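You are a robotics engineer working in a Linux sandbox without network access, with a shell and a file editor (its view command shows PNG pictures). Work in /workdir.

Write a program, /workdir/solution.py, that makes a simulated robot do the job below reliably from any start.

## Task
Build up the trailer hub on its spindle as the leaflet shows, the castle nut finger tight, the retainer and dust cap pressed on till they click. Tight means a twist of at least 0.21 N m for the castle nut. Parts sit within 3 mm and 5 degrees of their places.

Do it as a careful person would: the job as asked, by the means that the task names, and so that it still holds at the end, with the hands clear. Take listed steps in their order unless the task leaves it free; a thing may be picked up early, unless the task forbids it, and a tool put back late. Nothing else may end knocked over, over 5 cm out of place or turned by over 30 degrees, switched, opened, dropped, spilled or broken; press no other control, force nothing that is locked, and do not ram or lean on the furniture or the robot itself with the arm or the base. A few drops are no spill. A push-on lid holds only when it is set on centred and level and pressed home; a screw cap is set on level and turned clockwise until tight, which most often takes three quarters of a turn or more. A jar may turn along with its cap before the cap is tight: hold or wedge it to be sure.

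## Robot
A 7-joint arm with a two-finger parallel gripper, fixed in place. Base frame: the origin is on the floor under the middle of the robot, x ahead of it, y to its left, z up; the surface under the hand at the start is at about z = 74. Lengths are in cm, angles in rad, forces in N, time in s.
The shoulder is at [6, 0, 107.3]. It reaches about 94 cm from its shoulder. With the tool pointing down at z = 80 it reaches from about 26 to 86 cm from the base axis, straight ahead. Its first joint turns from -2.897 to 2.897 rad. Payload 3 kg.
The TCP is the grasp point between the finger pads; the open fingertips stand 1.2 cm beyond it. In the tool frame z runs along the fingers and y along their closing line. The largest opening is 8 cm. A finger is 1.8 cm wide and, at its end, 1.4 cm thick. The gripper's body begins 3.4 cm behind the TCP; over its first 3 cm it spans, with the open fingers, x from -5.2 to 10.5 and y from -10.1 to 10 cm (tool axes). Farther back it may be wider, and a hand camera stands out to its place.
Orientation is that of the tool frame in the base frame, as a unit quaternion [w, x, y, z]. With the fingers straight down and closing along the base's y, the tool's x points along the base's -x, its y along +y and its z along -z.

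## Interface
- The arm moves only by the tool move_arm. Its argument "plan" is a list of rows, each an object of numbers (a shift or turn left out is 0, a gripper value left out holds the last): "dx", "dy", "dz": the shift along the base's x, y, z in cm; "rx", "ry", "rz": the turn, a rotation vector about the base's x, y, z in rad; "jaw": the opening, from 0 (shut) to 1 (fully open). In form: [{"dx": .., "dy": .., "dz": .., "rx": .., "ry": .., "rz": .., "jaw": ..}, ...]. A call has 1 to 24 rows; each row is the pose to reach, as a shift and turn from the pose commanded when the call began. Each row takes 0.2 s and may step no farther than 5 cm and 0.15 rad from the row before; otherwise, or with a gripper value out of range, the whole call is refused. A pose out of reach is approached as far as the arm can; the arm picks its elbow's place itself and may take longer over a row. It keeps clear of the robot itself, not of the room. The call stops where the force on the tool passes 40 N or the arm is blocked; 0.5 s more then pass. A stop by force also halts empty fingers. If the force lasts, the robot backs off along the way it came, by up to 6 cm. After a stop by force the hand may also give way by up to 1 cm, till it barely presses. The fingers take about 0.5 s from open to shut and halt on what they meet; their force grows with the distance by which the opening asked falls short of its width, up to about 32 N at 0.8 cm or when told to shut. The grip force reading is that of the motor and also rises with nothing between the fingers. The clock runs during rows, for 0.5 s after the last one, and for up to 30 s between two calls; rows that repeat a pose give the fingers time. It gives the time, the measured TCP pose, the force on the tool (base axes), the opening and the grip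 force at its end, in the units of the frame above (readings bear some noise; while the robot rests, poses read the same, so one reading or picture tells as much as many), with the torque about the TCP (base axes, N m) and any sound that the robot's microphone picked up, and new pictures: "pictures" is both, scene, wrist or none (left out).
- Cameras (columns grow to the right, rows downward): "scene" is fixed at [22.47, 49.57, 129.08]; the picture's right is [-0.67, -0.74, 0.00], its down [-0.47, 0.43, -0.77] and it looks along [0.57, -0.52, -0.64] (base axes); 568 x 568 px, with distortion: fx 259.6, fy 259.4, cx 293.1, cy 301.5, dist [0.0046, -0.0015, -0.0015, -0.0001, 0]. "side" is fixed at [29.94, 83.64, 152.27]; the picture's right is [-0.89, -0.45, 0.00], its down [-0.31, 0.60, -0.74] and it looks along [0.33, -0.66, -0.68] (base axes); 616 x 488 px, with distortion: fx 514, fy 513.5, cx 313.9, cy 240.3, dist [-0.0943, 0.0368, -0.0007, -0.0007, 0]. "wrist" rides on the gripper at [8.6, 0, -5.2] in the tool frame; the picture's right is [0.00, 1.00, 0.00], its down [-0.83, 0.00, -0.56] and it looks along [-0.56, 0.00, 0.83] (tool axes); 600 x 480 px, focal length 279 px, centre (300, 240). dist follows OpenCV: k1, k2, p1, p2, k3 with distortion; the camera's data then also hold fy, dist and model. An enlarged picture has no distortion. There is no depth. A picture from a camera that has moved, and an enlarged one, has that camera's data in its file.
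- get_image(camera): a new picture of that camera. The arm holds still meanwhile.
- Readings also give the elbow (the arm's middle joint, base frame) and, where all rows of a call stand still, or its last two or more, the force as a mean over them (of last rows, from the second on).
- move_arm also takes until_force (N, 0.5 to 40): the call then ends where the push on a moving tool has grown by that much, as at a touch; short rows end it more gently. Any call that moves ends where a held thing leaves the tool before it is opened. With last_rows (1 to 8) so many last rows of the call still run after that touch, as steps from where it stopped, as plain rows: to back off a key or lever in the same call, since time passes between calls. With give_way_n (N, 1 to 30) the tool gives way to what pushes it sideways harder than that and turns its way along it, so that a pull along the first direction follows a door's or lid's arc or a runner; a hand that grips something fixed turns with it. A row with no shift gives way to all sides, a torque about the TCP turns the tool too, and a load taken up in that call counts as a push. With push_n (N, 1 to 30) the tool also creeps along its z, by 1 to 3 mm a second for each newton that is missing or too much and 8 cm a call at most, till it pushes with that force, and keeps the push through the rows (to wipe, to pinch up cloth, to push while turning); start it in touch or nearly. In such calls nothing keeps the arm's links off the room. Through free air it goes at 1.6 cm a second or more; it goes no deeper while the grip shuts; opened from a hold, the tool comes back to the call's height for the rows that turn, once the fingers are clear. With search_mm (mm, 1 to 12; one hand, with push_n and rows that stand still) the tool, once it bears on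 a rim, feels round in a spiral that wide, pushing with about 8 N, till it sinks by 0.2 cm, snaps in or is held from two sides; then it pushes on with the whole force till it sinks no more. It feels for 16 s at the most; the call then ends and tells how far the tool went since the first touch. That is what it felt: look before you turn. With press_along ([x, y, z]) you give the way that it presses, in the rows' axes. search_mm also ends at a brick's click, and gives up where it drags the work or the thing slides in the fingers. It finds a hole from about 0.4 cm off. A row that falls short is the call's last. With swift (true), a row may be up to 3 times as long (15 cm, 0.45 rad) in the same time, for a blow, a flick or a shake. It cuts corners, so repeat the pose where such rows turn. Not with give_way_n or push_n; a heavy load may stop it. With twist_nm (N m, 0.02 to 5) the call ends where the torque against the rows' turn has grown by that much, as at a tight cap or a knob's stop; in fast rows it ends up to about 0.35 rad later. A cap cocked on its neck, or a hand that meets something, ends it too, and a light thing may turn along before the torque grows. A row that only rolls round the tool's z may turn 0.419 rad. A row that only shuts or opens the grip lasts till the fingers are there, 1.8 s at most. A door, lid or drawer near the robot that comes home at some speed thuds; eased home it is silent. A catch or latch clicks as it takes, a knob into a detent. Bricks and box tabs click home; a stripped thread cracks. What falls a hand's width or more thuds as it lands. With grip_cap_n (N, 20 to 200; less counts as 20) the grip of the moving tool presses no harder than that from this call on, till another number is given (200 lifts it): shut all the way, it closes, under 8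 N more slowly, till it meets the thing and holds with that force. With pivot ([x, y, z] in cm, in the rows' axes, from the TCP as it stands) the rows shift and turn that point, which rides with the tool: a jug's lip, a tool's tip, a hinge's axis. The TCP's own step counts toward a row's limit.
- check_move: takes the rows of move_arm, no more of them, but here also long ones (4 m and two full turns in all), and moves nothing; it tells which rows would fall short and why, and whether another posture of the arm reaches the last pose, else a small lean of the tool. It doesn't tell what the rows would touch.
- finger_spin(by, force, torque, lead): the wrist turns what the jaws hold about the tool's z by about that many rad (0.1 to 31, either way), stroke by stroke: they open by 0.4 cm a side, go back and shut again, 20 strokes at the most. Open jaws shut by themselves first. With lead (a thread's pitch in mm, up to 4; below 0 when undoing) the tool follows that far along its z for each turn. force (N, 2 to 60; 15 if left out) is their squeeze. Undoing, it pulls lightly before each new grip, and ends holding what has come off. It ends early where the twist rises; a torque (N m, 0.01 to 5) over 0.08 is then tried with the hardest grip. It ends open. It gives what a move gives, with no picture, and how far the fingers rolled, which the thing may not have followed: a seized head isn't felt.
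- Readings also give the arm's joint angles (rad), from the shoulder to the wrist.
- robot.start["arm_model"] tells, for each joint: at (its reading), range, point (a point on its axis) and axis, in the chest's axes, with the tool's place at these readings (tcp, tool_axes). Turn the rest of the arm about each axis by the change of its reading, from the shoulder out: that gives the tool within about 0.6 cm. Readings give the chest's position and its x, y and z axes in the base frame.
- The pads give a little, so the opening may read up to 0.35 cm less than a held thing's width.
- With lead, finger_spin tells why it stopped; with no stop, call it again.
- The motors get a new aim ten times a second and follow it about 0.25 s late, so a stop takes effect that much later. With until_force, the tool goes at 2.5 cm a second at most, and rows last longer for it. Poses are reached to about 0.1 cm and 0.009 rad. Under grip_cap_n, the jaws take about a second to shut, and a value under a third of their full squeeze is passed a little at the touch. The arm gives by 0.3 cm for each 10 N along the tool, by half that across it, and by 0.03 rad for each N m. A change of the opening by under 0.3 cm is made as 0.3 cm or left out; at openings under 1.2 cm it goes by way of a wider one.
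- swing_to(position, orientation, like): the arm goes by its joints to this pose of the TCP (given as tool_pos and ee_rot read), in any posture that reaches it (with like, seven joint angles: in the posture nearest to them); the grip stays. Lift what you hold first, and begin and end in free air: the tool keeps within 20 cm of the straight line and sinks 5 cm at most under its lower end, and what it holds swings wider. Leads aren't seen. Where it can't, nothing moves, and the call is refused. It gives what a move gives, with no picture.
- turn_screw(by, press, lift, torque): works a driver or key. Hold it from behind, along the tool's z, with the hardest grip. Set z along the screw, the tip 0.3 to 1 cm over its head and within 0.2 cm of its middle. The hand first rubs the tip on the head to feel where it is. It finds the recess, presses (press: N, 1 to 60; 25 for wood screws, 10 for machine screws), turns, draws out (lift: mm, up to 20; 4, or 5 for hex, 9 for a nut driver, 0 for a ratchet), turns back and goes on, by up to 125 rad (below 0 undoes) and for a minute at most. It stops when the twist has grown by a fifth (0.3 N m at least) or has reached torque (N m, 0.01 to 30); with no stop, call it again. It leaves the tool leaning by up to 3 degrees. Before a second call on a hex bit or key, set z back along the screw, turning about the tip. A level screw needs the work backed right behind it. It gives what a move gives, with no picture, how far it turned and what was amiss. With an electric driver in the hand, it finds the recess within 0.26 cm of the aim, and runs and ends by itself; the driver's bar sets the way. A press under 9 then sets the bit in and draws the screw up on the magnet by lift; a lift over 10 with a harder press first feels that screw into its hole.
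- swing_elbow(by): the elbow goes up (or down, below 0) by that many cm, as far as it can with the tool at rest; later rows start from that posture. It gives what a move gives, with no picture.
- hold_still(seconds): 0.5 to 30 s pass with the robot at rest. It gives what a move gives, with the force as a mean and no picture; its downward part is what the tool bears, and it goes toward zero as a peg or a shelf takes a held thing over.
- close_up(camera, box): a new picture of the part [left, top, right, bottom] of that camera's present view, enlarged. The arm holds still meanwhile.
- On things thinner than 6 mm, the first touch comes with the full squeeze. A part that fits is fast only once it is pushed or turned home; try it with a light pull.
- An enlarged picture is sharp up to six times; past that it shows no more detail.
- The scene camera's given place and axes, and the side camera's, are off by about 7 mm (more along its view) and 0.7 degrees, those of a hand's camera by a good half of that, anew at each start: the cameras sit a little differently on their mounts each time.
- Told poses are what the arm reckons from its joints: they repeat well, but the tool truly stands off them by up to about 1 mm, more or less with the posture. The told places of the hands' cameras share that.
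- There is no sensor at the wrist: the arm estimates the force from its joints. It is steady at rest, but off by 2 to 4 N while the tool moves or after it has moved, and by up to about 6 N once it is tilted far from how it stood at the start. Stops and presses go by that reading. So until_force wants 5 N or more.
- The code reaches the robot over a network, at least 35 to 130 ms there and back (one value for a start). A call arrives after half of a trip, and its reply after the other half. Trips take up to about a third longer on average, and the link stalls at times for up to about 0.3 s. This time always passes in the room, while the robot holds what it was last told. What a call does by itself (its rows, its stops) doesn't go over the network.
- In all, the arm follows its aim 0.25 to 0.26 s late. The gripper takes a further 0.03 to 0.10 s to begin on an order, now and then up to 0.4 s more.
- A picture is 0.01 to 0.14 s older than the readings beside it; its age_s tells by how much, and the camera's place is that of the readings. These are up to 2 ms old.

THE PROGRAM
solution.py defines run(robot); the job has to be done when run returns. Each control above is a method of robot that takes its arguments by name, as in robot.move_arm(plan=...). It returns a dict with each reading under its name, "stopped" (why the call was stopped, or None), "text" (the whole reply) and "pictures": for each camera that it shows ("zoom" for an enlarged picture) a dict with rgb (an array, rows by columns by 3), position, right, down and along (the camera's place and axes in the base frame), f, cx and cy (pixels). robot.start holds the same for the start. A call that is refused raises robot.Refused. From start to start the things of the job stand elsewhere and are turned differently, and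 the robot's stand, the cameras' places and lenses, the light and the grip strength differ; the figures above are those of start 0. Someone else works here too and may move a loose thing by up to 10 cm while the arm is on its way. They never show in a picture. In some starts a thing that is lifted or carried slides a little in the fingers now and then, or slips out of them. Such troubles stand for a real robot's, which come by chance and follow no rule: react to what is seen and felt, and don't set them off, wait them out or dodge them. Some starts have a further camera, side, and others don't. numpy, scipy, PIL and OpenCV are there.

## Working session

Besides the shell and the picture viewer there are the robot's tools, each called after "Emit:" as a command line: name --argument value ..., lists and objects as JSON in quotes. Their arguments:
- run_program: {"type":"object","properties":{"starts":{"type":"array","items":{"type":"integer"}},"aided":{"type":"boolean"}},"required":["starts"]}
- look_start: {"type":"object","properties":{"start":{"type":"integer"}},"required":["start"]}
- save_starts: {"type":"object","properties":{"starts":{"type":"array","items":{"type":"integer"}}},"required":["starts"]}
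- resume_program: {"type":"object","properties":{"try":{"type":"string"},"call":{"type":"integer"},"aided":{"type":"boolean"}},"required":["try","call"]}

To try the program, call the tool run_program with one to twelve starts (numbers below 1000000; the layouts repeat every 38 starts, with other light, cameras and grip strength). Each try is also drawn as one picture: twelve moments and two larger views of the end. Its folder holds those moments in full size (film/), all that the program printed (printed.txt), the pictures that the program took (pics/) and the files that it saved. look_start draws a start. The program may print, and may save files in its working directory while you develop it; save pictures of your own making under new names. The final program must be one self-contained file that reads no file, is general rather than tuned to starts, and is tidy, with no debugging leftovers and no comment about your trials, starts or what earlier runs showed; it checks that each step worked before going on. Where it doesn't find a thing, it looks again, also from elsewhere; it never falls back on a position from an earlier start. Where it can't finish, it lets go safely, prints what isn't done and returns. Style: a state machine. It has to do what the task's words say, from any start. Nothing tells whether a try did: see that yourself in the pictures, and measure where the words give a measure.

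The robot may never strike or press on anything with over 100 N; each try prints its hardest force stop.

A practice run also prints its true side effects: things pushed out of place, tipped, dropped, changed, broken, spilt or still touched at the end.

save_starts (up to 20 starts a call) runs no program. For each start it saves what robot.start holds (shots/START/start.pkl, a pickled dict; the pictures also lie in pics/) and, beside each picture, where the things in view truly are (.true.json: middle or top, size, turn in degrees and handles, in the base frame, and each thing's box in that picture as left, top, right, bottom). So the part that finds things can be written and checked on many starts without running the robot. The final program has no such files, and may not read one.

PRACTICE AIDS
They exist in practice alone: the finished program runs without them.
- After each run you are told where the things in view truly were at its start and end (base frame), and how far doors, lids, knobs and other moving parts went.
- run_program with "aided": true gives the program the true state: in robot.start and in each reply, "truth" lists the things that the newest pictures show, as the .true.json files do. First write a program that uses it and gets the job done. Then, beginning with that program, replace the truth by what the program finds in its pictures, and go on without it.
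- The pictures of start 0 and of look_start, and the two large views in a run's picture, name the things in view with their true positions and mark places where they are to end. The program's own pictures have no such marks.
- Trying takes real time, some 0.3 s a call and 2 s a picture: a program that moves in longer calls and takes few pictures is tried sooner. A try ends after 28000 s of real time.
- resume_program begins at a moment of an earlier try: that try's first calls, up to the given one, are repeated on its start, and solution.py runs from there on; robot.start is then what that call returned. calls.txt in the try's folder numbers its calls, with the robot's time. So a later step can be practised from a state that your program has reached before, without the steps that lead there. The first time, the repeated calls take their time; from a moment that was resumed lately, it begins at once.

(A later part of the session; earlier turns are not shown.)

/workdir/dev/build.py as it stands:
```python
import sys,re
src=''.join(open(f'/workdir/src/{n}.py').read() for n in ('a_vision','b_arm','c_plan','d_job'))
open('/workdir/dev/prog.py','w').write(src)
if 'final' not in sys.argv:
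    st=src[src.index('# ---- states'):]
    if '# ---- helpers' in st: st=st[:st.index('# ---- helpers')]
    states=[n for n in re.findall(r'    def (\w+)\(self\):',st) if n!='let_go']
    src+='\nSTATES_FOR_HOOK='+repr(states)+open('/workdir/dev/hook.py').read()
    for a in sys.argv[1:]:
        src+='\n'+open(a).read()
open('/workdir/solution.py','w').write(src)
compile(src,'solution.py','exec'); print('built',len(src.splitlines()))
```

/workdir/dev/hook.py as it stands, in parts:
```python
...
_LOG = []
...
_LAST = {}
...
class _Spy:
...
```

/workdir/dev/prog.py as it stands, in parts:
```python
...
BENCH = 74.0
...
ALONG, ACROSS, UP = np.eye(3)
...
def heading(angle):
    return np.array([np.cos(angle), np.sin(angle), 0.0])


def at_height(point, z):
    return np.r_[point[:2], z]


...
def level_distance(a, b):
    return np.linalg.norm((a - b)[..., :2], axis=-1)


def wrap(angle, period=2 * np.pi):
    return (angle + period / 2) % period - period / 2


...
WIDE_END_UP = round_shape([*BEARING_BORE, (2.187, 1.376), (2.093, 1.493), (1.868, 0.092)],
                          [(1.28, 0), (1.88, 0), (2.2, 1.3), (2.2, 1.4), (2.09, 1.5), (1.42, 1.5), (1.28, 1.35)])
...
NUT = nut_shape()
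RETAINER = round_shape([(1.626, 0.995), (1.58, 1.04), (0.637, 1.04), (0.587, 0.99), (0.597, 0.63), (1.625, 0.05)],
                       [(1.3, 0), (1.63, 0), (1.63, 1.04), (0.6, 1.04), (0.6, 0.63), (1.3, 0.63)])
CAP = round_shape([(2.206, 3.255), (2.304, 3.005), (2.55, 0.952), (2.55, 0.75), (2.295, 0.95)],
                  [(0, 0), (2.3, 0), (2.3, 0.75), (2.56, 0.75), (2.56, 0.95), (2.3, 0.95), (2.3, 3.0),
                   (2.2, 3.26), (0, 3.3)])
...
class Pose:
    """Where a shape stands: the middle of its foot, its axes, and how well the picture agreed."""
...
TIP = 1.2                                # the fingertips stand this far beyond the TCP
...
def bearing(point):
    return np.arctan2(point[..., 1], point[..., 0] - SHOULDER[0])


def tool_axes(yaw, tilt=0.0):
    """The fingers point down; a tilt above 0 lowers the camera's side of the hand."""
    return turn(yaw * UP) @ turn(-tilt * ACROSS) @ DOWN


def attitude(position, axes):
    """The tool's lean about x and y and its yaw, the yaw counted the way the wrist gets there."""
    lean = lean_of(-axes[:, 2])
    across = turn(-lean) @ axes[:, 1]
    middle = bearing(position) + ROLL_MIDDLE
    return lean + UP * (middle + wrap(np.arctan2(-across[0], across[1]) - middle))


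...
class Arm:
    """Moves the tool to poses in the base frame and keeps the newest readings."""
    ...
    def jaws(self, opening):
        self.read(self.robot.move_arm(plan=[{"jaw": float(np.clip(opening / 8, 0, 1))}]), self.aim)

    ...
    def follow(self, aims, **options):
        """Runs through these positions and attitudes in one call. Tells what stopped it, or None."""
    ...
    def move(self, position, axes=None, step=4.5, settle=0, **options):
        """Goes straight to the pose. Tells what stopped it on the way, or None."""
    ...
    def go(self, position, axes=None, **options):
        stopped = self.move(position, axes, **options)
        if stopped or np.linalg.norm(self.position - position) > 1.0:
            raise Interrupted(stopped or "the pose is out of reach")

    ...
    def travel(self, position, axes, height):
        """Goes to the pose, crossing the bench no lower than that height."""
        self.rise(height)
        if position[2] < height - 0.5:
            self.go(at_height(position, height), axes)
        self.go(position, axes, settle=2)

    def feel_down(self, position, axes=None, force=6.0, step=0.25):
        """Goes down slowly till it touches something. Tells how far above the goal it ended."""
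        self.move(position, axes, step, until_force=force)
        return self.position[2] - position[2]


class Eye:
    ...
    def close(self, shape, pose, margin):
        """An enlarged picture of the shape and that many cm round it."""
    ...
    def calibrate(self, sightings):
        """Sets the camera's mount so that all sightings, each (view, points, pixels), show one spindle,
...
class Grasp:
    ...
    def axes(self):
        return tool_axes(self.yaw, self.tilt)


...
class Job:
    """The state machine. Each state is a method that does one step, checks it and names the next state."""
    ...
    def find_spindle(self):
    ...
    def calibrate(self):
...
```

View /tmp/m1.png

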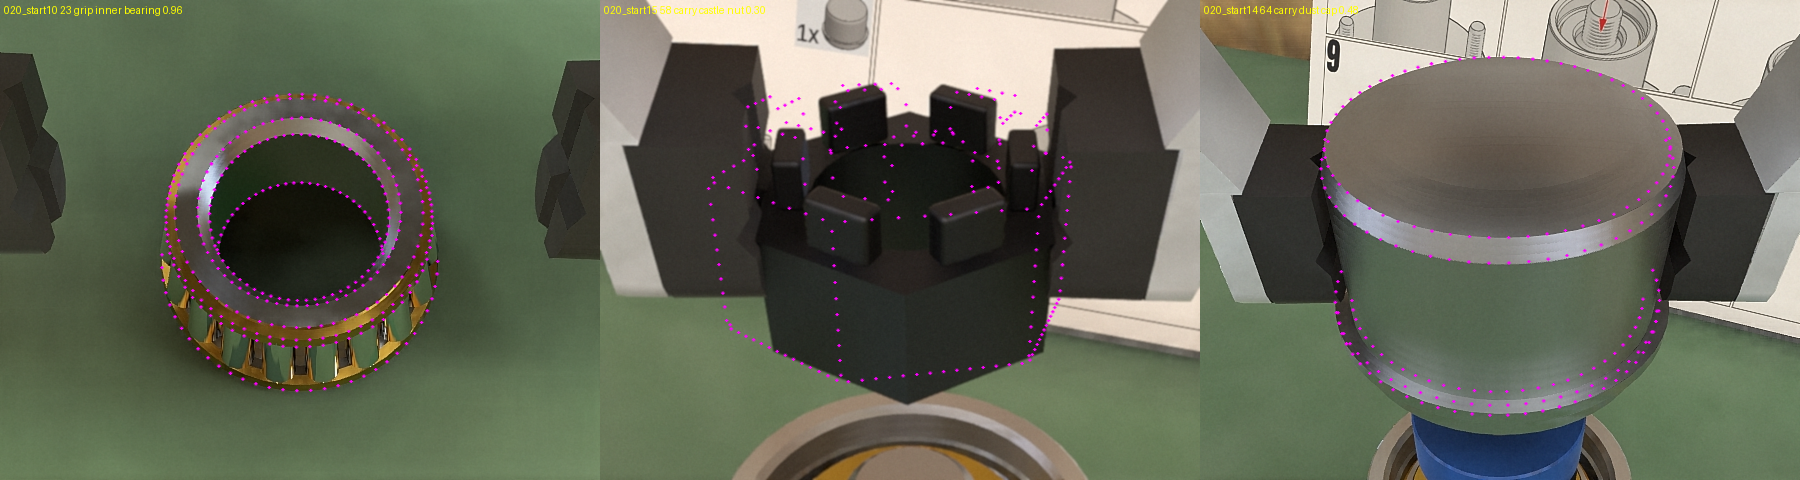

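```bash
cd /workdir && grep -h -B3 -A3 "grip inner" runs/019_start5/dev.txt runs/020_start17/dev.txt runs/020_start11/dev.txt | grep -E "grasp|set_down" | grep -v "tilt 0.0" | cut -c1-140; cat > dev/x_lib.py <<'E'
class X:
    def __init__(s,robot):
        s.r=robot; s.arm=Arm(robot); s.n=0
    def truth(s,name,near=None,save=None):
        rep=s.r.get_image(camera='wrist')
        if save: cv2.imwrite(save+'.png',rep['pictures']['wrist']['rgb'][::-1,::-1,::-1])
        ts=[t for t in rep['truth'] if name in t['name'] and 'rest' not in t['name']]
        if not ts: return None
        near=s.arm.position if near is None else near
        t=min(ts,key=lambda t:level_distance(np.array(t['centre']),near))
        return np.array(t['centre']),t['tilt'],t['yaw']
E
cat > dev/o_t.py <<'E'
def run(robot):
    x=X(robot); arm=x.arm
    c=np.array([60.6,42.9,74.7])
    for tilt,clear,dxs in ((-0.44,0.15,(0.6,0.3,-0.3,-0.6)),(-0.44,0.03,(0,)),(-0.7,0.1,(0,-0.3,0.3)),(-0.22,0.1,(0,-0.3,-0.6)),(0.3,0.1,(0,0.3,0.6))):
        for dx in dxs:
            yaw=bearing(c)+(np.pi*0.85 if tilt<0 else 0); axes=tool_axes(yaw,tilt)
            low=TIP*np.cos(tilt)+0.9*abs(np.sin(tilt))+clear
            p=at_height(c,BENCH+low)+dx*heading(yaw)
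            arm.jaws(6.4); arm.travel(p+3*UP,axes,arm.position[2]+1); arm.feel_down(p,axes)
            z=arm.position[2]-p[2]
            arm.jaws(0); op=arm.opening
            arm.move(arm.position+2*UP,step=1); t=x.truth('bearing',c)
            _print(tilt,clear,dx,'dz %.2f'%z,'op',op,arm.opening,t and ((t[0]-c).round(1),t[1]))
            if arm.opening>3: arm.feel_down(p,axes)
            arm.jaws(6.4); arm.move(arm.position+12*UP); c=x.truth('bearing',c)[0]
E
python dev/build.py dev/x_lib.py dev/o_t.py
```

```text
    grasp yaw 2.88 tilt -0.33 shift [-0.   -0.    1.58] room 2.6
[95] t=138.3 set_down inner bearing p [74.36 48.71 77.52] op 4.22 held [-0.48 -0.    1.5 ] [ 0.32  0.   -0.95]
    grasp yaw 2.88 tilt -0.66 shift [-0.   -0.    1.65] room 1.4
    grasp yaw 2.88 tilt -0.33 shift [-0.   -0.    1.58] room 3.0
[109] t=176.1 set_down inner bearing p [74.21 50.5  77.61] op 4.22 held [-0.56 -0.    1.55] [ 0.33  0.   -0.95]
    grasp yaw 0.00 tilt 0.22 shift [-0.   -0.    1.52] room 2.8
    grasp yaw 0.00 tilt 0.22 shift [-0.   -0.    1.52] room 2.8
[75] t=105.2 set_down inner bearing p [61.57 62.09 77.42] op 4.22 held [ 0.36 -0.    1.44] [-0.21  0.   -0.98]
built 1179
```

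Emit:
run_program --starts '[1]' --aided true

```text
start 1: the program ran to its end; ended at 212 s after 165 calls; force stops 0; side effects: none; picture: runs/023_start1/film.png
truly, at the start (base frame, cm): grease seal middle [69.4, 35.8, 74.4], turned 91.0 degrees; taper bearing middle [60.6, 42.9, 74.7], turned -8.0 degrees; wheel hub middle [75.8, 15.2, 78.0], turned 92.0 degrees; taper bearing middle [59.8, 5.8, 74.8], turned 68.0 degrees; spindle washer middle [61.0, -11.3, 75.7], turned 106.0 degrees; castle nut middle [44.8, -8.5, 74.9], turned 111.0 degrees; nut retainer middle [69.5, -5.3, 74.5], turned -105.0 degrees; dust cap middle [48.8, 25.2, 75.6], turned 141.0 degrees
truly, at the end (base frame, cm): grease seal middle [69.4, 35.8, 74.4], turned 91.0 degrees; taper bearing middle [61.0, 43.4, 74.7], turned 1.0 degrees; wheel hub middle [75.8, 15.2, 78.0], turned 92.0 degrees; taper bearing middle [59.8, 5.8, 74.8], turned 68.0 degrees; spindle washer middle [61.0, -11.3, 75.7], turned 106.0 degrees; castle nut middle [44.8, -8.5, 74.9], turned 111.0 degrees; nut retainer middle [69.5, -5.3, 74.5], turned -105.0 degrees; dust cap middle [48.8, 25.2, 75.6], turned 141.0 degrees; leaflet middle [94.9, 25.5, 87.3], turned -86.0 degrees
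-0.44 0.15 0.6 dz -0.05 op 3.98 0.0 (array([0.8, 0.2, 0. ]), 0)
-0.44 0.15 0.3 dz 0.06 op 4.03 0.0 (array([0.6, 0.1, 0. ]), 0)
-0.44 0.15 -0.3 dz -0.01 op 4.25 4.25 (array([0. , 0. , 2.1]), 1)
-0.44 0.15 -0.6 dz 0.05 op 3.74 3.74 (array([-0.4, -0.1,  1.6]), 0)
-0.44 0.03 0 dz 0.03 op 4.3 4.3 (array([0., 0., 2.]), 0)
-0.7 0.1 0 dz 0.00 op 4.03 0.0 (array([-1.4, -0.2,  0. ]), 0)
-0.7 0.1 -0.3 dz 0.01 op 4.12 4.12 (array([0. , 0. , 2.1]), 0)
-0.7 0.1 0.3 dz -0.04 op 4.27 4.25 (array([-0.1,  0. ,  2. ]), 1)
-0.22 0.1 0 dz -0.03 op 4.18 0.0 (array([0.5, 0.1, 0. ]), 0)
-0.22 0.1 -0.3 dz 0.04 op 4.25 4.25 (array([0. , 0. , 2.1]), 0)
-0.22 0.1 -0.6 dz -0.02 op 4.25 4.25 (array([0., 0., 2.]), 0)
0.3 0.1 0 dz 0.03 op 4.21 0.0 (array([0.4, 0.3, 0. ]), 0)
0.3 0.1 0.3 dz 0.06 op 4.25 4.25 (array([0.1, 0. , 2.1]), 0)
0.3 0.1 0.6 dz -0.02 op 4.25 4.25 (array([0. , 0.1, 2. ]), 0)
```

```bash
cd /workdir && cat > dev/o_t.py <<'E'
def run(robot):
    x=X(robot); arm=x.arm
    c=np.array([60.6,42.9,74.7]); k=0
    for tilt in (-0.22,-0.44,-0.66,0.12,0.33):
        out=[]
        for u in (-0.1,0.1,0.1,0.3,0.3,0.5):
            k+=1
            yaw=bearing(c)+(np.pi*0.8 if tilt<0 else 0)+0.07*(k%4); axes=tool_axes(yaw,tilt)
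            low=TIP*np.cos(tilt)+0.9*abs(np.sin(tilt))
            corner=(0.9-u)*np.cos(tilt)-TIP*abs(np.sin(tilt))
            p=at_height(c,BENCH+low)+corner*np.sign(tilt)*heading(yaw)
            arm.jaws(6.4); arm.travel(p+2*UP,axes,arm.position[2]+1); arm.feel_down(p-0.4*UP,axes,5)
            z=arm.position[2]-p[2]
            arm.jaws(0); op=arm.opening
            arm.move(arm.position+2*UP,step=1); t=x.truth('bearing',c)
            out.append(f"u{u} z{z:.2f} op{op} {'OK' if arm.opening>3 else 'LOST'} d{level_distance(t[0],c):.1f} t{t[1]}")
            if arm.opening>3: arm.feel_down(p,axes)
            arm.jaws(6.4); arm.move(arm.position+8*UP); c=x.truth('bearing',c)[0]
        _print(tilt,'; '.join(out))
E
python dev/build.py dev/x_lib.py dev/o_t.py
```

```text
built 1183
```

Emit:
run_program --starts '[1]' --aided true

```text
start 1: the program ran to its end; ended at 443 s after 362 calls; force stops 0; side effects: none; picture: runs/024_start1/film.png
truly, at the start (base frame, cm): grease seal middle [69.4, 35.8, 74.4], turned 91.0 degrees; taper bearing middle [60.6, 42.9, 74.7], turned -8.0 degrees; wheel hub middle [75.8, 15.2, 78.0], turned 92.0 degrees; taper bearing middle [59.8, 5.8, 74.8], turned 68.0 degrees; spindle washer middle [61.0, -11.3, 75.7], turned 106.0 degrees; castle nut middle [44.8, -8.5, 74.9], turned 111.0 degrees; nut retainer middle [69.5, -5.3, 74.5], turned -105.0 degrees; dust cap middle [48.8, 25.2, 75.6], turned 141.0 degrees
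truly, at the end (base frame, cm): grease seal middle [69.4, 35.8, 74.4], turned 91.0 degrees; taper bearing middle [60.9, 43.1, 74.7], turned -6.0 degrees; wheel hub middle [75.8, 15.2, 78.0], turned 92.0 degrees; taper bearing middle [59.8, 5.8, 74.8], turned 68.0 degrees; spindle washer middle [61.0, -11.3, 75.7], turned 106.0 degrees; castle nut middle [44.8, -8.5, 74.9], turned 111.0 degrees; nut retainer middle [69.5, -5.3, 74.5], turned -105.0 degrees; dust cap middle [48.8, 25.2, 75.6], turned 141.0 degrees; leaflet middle [94.9, 25.5, 87.3], turned -86.0 degrees
-0.22 u-0.1 z0.02 op4.25 OK d0.1 t0; u0.1 z0.02 op4.27 OK d0.0 t0; u0.1 z0.00 op4.3 OK d0.0 t0; u0.3 z0.03 op4.27 OK d0.0 t0; u0.3 z0.01 op4.27 OK d0.0 t0; u0.5 z0.01 op4.28 OK d0.1 t0
-0.44 u-0.1 z0.01 op4.28 OK d0.0 t0; u0.1 z-0.01 op4.25 OK d0.0 t0; u0.1 z0.01 op4.25 OK d0.0 t0; u0.3 z0.02 op4.27 OK d0.1 t1; u0.3 z0.01 op4.3 OK d0.1 t0; u0.5 z-0.01 op4.25 OK d0.0 t0
-0.66 u-0.1 z0.00 op4.25 OK d0.1 t0; u0.1 z0.00 op4.27 OK d0.0 t0; u0.1 z-0.01 op4.3 OK d0.0 t0; u0.3 z0.00 op4.25 OK d0.0 t0; u0.3 z0.00 op4.23 OK d0.0 t0; u0.5 z-0.01 op4.23 OK d0.1 t0
0.12 u-0.1 z0.02 op4.25 OK d0.1 t0; u0.1 z0.02 op4.3 OK d0.0 t0; u0.1 z0.00 op4.27 OK d0.1 t0; u0.3 z0.01 op4.27 OK d0.0 t0; u0.3 z0.02 op4.25 OK d0.0 t0; u0.5 z0.02 op4.3 OK d0.0 t0
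0.33 u-0.1 z0.02 op4.21 OK d0.1 t0; u0.1 z0.01 op4.27 OK d0.0 t0; u0.1 z0.03 op4.25 OK d0.0 t0; u0.3 z0.02 op4.3 OK d0.1 t0; u0.3 z0.01 op4.3 OK d0.0 t0; u0.5 z0.00 op4.27 OK d0.1 t0
```

```bash
cd /workdir && cat > dev/o_t.py <<'E'
def run(robot):
    job=Job(_Spy(robot)); job.find_spindle(); job.calibrate()
    x=X(robot); arm=x.arm=job.arm
    spot=np.array([52,-30,74.0]); yaw=bearing(spot); ahead=heading(yaw)
    def roll(name,R,h,N=15):
        arm.go(at_height(arm.position,BENCH+6)); arm.go(arm.position,tool_axes(yaw,-0.9))
        arm.go(at_height(arm.position,BENCH+R+2)); arm.feel_down(at_height(arm.position,BENCH+1.7),force=6)
        log=[('touch',round(arm.position[2]-BENCH,2),x.truth(name)[1])]
        p0=arm.position.copy(); L=(R+h/2)*1.5
        for k in range(3):
            a=arm.aim.copy(); t0=-0.9*(1-k/3)
            aims=[]
            for i in range(1,9):
                pos=a[:3]+ahead*L/3*i/8
                aims.append(np.r_[pos,attitude(pos,tool_axes(yaw,t0+0.3*i/8))])
            st=arm.follow(aims,push_n=N,press_along=[0,0,-1]); t=x.truth(name)
            log.append((st and st[:40],((arm.position-p0)@ahead).round(1),round(arm.position[2]-BENCH,2),_LAST['r']['force'],arm.opening,t and t[1]))
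        arm.jaws(7); arm.move(arm.position+4.4*UP); arm.go(at_height(arm.position,BENCH+10),tool_axes(yaw))
        t=x.truth(name); _print(name,log,'end',t); return t
    def looks(c,shape):
        for up,dy in ((9,0),(3.5,0),(9,1.5)):
            arm.go(at_height(c,BENCH+up),tool_axes(yaw+dy),settle=2); job.eye.close(shape,Pose(at_height(c,BENCH)),0.8); _LOG[-1]['fits'].append(dict(shape='x',match=0,px=[],mount=job.eye.mount.copy()))
    for k,(name,c,R,h,g,sh) in enumerate((('retainer',[69.5,-5.3,74.5],1.63,1.04,1.25,RETAINER),('cap',[48.8,25.2,75.6],2.55,3.26,2.2,CAP),('castle',[44.8,-8.5,74.9],1.65,1.8,1.3,NUT),('bearing',[59.8,5.8,74.8],2.2,1.5,1.5,WIDE_END_UP))):
        c=np.array(c); gy=bearing(c)
        if name=='castle': gy=np.radians(111)+np.pi/2; gy=bearing(c)+wrap(gy-bearing(c),np.pi/3)
        arm.jaws(7); arm.travel(at_height(c,BENCH+4),tool_axes(gy),92); arm.feel_down(at_height(c,BENCH+g)); arm.jaws(0)
        spot=np.array([50+0*k,-24-8*k,74.0]) if k<2 else np.array([60,-24-10*(k-2),74.0]); yaw=bearing(spot)+0.0; ahead=heading(yaw)
        arm.travel(at_height(spot,BENCH+8),tool_axes(yaw),92)
        t=roll(name,R,h); looks(t[0],sh)
    _pk.dump(_LOG, open('log.pkl', 'wb'))
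E
sed -i 's/spot=np.array(\[50+0\*k,-24-8\*k,74.0\]) if k<2 else np.array(\[60,-24-10\*(k-2),74.0\])/spot=np.array([[58,-22,74.0],[48,-36,74],[47,-23,74],[46,-8,74]][k])/' dev/o_t.py
python dev/build.py dev/x_lib.py dev/o_t.py
```

```text
built 1194
```

Emit:
run_program --starts '[1]' --aided true

```text
start 1: the program crashed; ended at 77 s after 49 calls; force stops 1, the hardest at 40 N; side effects: none; picture: runs/025_start1/film.png
truly, at the start (base frame, cm): grease seal middle [69.4, 35.8, 74.4], turned 91.0 degrees; taper bearing middle [60.6, 42.9, 74.7], turned -8.0 degrees; wheel hub middle [75.8, 15.2, 78.0], turned 92.0 degrees; taper bearing middle [59.8, 5.8, 74.8], turned 68.0 degrees; spindle washer middle [61.0, -11.3, 75.7], turned 106.0 degrees; castle nut middle [44.8, -8.5, 74.9], turned 111.0 degrees; nut retainer middle [69.5, -5.3, 74.5], turned -105.0 degrees; dust cap middle [48.8, 25.2, 75.6], turned 141.0 degrees
truly, at the end (base frame, cm): grease seal middle [69.4, 35.8, 74.4], turned 91.0 degrees; taper bearing middle [60.6, 42.9, 74.7], turned -8.0 degrees; wheel hub middle [75.8, 15.2, 78.0], turned 92.0 degrees; taper bearing middle [59.8, 5.8, 74.8], turned 68.0 degrees; spindle washer middle [61.0, -11.3, 75.7], turned 106.0 degrees; castle nut middle [44.8, -8.5, 74.9], turned 111.0 degrees; nut retainer middle [60.8, -23.7, 74.5], turned -128.0 degrees; dust cap middle [47.2, 32.8, 75.6], turned 147.0 degrees; washer rest middle [61.0, -11.3, 74.8], turned 16.0 degrees
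retainer [('touch', np.float64(2.03), 52), (None, np.float64(1.0), np.float64(1.82), [-4.5, 3.3, 10.9], 3.13, 35), (None, np.float64(2.0), np.float64(1.57), [-7.9, 5.5, 13.6], 3.13, 17), (None, np.float64(3.3), np.float64(1.21), [-3.8, 2.7, 9.6], 3.13, 0)] end (array([ 60.8, -23.7,  74.5]), 0, -128.0)
Traceback (most recent call last):
  File "solution.py", line 1190, in run
    arm.jaws(7); arm.travel(at_height(c,BENCH+4),tool_axes(gy),92); arm.feel_down(at_height(c,BENCH+g)); arm.jaws(0)
                 ~~~~~~~~~~^^^^^^^^^^^^^^^^^^^^^^^^^^^^^^^^^^^^^^^
  File "solution.py", line 487, in travel
    self.go(position, axes, settle=2)
    ~~~~~~~^^^^^^^^^^^^^^^^^^^^^^^^^^
  File "solution.py", line 476, in go
    raise Interrupted(stopped or "the pose is out of reach")
<run_path>.Interrupted: stopped in row 6: the force on the tool passed its limit at 40 N (the readings are from after the stop); the commanded pose is now the measured one
```

```bash
cd /workdir && cat > dev/o_t.py <<'E'
def run(robot):
    arm=Arm(robot); arm.jaws(4.5)
    spot=np.array([48,-28,74.0]); yaw=bearing(spot)
    for tilts,yaw in (((0.3,0.4,0.5,0.6,0.75,0.9),yaw),((-0.7,-0.85,-1.0,-1.15,-1.3,-1.45),yaw+0.0)):
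        arm.travel(at_height(spot,BENCH+8),tool_axes(yaw),100); out=[]
        for t in tilts:
            arm.move(at_height(spot,BENCH+8),tool_axes(yaw,t)); z0=arm.position[2]
            st=arm.move(at_height(spot,BENCH+0.8),step=0.3,until_force=6)
            model=max(1.2*np.cos(t)+0.9*abs(np.sin(t)),(10.5 if t>0 else 5.2)*abs(np.sin(t))-3.4*np.cos(t))
            out.append((t,round(arm.position[2]-BENCH,2),round(model,2),round(np.arccos(-arm.axes[2,2]),2),(st or '')[17:50]))
            if t in(-1.15,0.6): cv2.imwrite(f'v{t}.png',robot.get_image(camera='scene')['pictures']['scene']['rgb'][...,::-1])
            arm.move(at_height(spot,BENCH+8))
        for o in out: _print(*o)
E
python dev/build.py dev/x_lib.py dev/o_t.py
```

```text
built 1177
```

Emit:
run_program --starts '[1]' --aided true

```text
start 1: the program ran to its end; ended at 107 s after 66 calls; force stops 0; side effects: none; picture: runs/026_start1/film.png
truly, at the start (base frame, cm): grease seal middle [69.4, 35.8, 74.4], turned 91.0 degrees; taper bearing middle [60.6, 42.9, 74.7], turned -8.0 degrees; wheel hub middle [75.8, 15.2, 78.0], turned 92.0 degrees; taper bearing middle [59.8, 5.8, 74.8], turned 68.0 degrees; spindle washer middle [61.0, -11.3, 75.7], turned 106.0 degrees; castle nut middle [44.8, -8.5, 74.9], turned 111.0 degrees; nut retainer middle [69.5, -5.3, 74.5], turned -105.0 degrees; dust cap middle [48.8, 25.2, 75.6], turned 141.0 degrees
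truly, at the end (base frame, cm): grease seal middle [69.4, 35.8, 74.4], turned 91.0 degrees; taper bearing middle [60.6, 42.9, 74.7], turned -8.0 degrees; wheel hub middle [75.8, 15.2, 78.0], turned 92.0 degrees; taper bearing middle [59.8, 5.8, 74.8], turned 68.0 degrees; spindle washer middle [61.0, -11.3, 75.7], turned 106.0 degrees; castle nut middle [44.8, -8.5, 74.9], turned 111.0 degrees; nut retainer middle [69.5, -5.3, 74.5], turned -105.0 degrees; dust cap middle [48.8, 25.2, 75.6], turned 141.0 degrees; washer rest middle [61.0, -11.3, 74.8], turned 16.0 degrees
0.3 1.45 1.41 0.3  the force on the tool changed by
0.4 1.49 1.46 0.4  the force on the tool changed by
0.5 1.5 2.05 0.5  the force on the tool changed by
0.6 6.25 3.12 0.59 
0.75 6.58 4.67 0.6 
0.9 6.8 6.11 0.6 et on
-0.7 1.49 1.5 0.7  the force on the tool changed by
-0.85 1.47 1.66 0.85  the force on the tool changed by
-1.0 1.9 2.54 1.0  the force on the tool changed by
-1.15 2.9 3.36 1.15 : the force on the tool changed b
-1.3 3.74 4.1 1.29 : the force on the tool changed b
-1.45 4.58 4.75 1.45 : the force on the tool changed b
```

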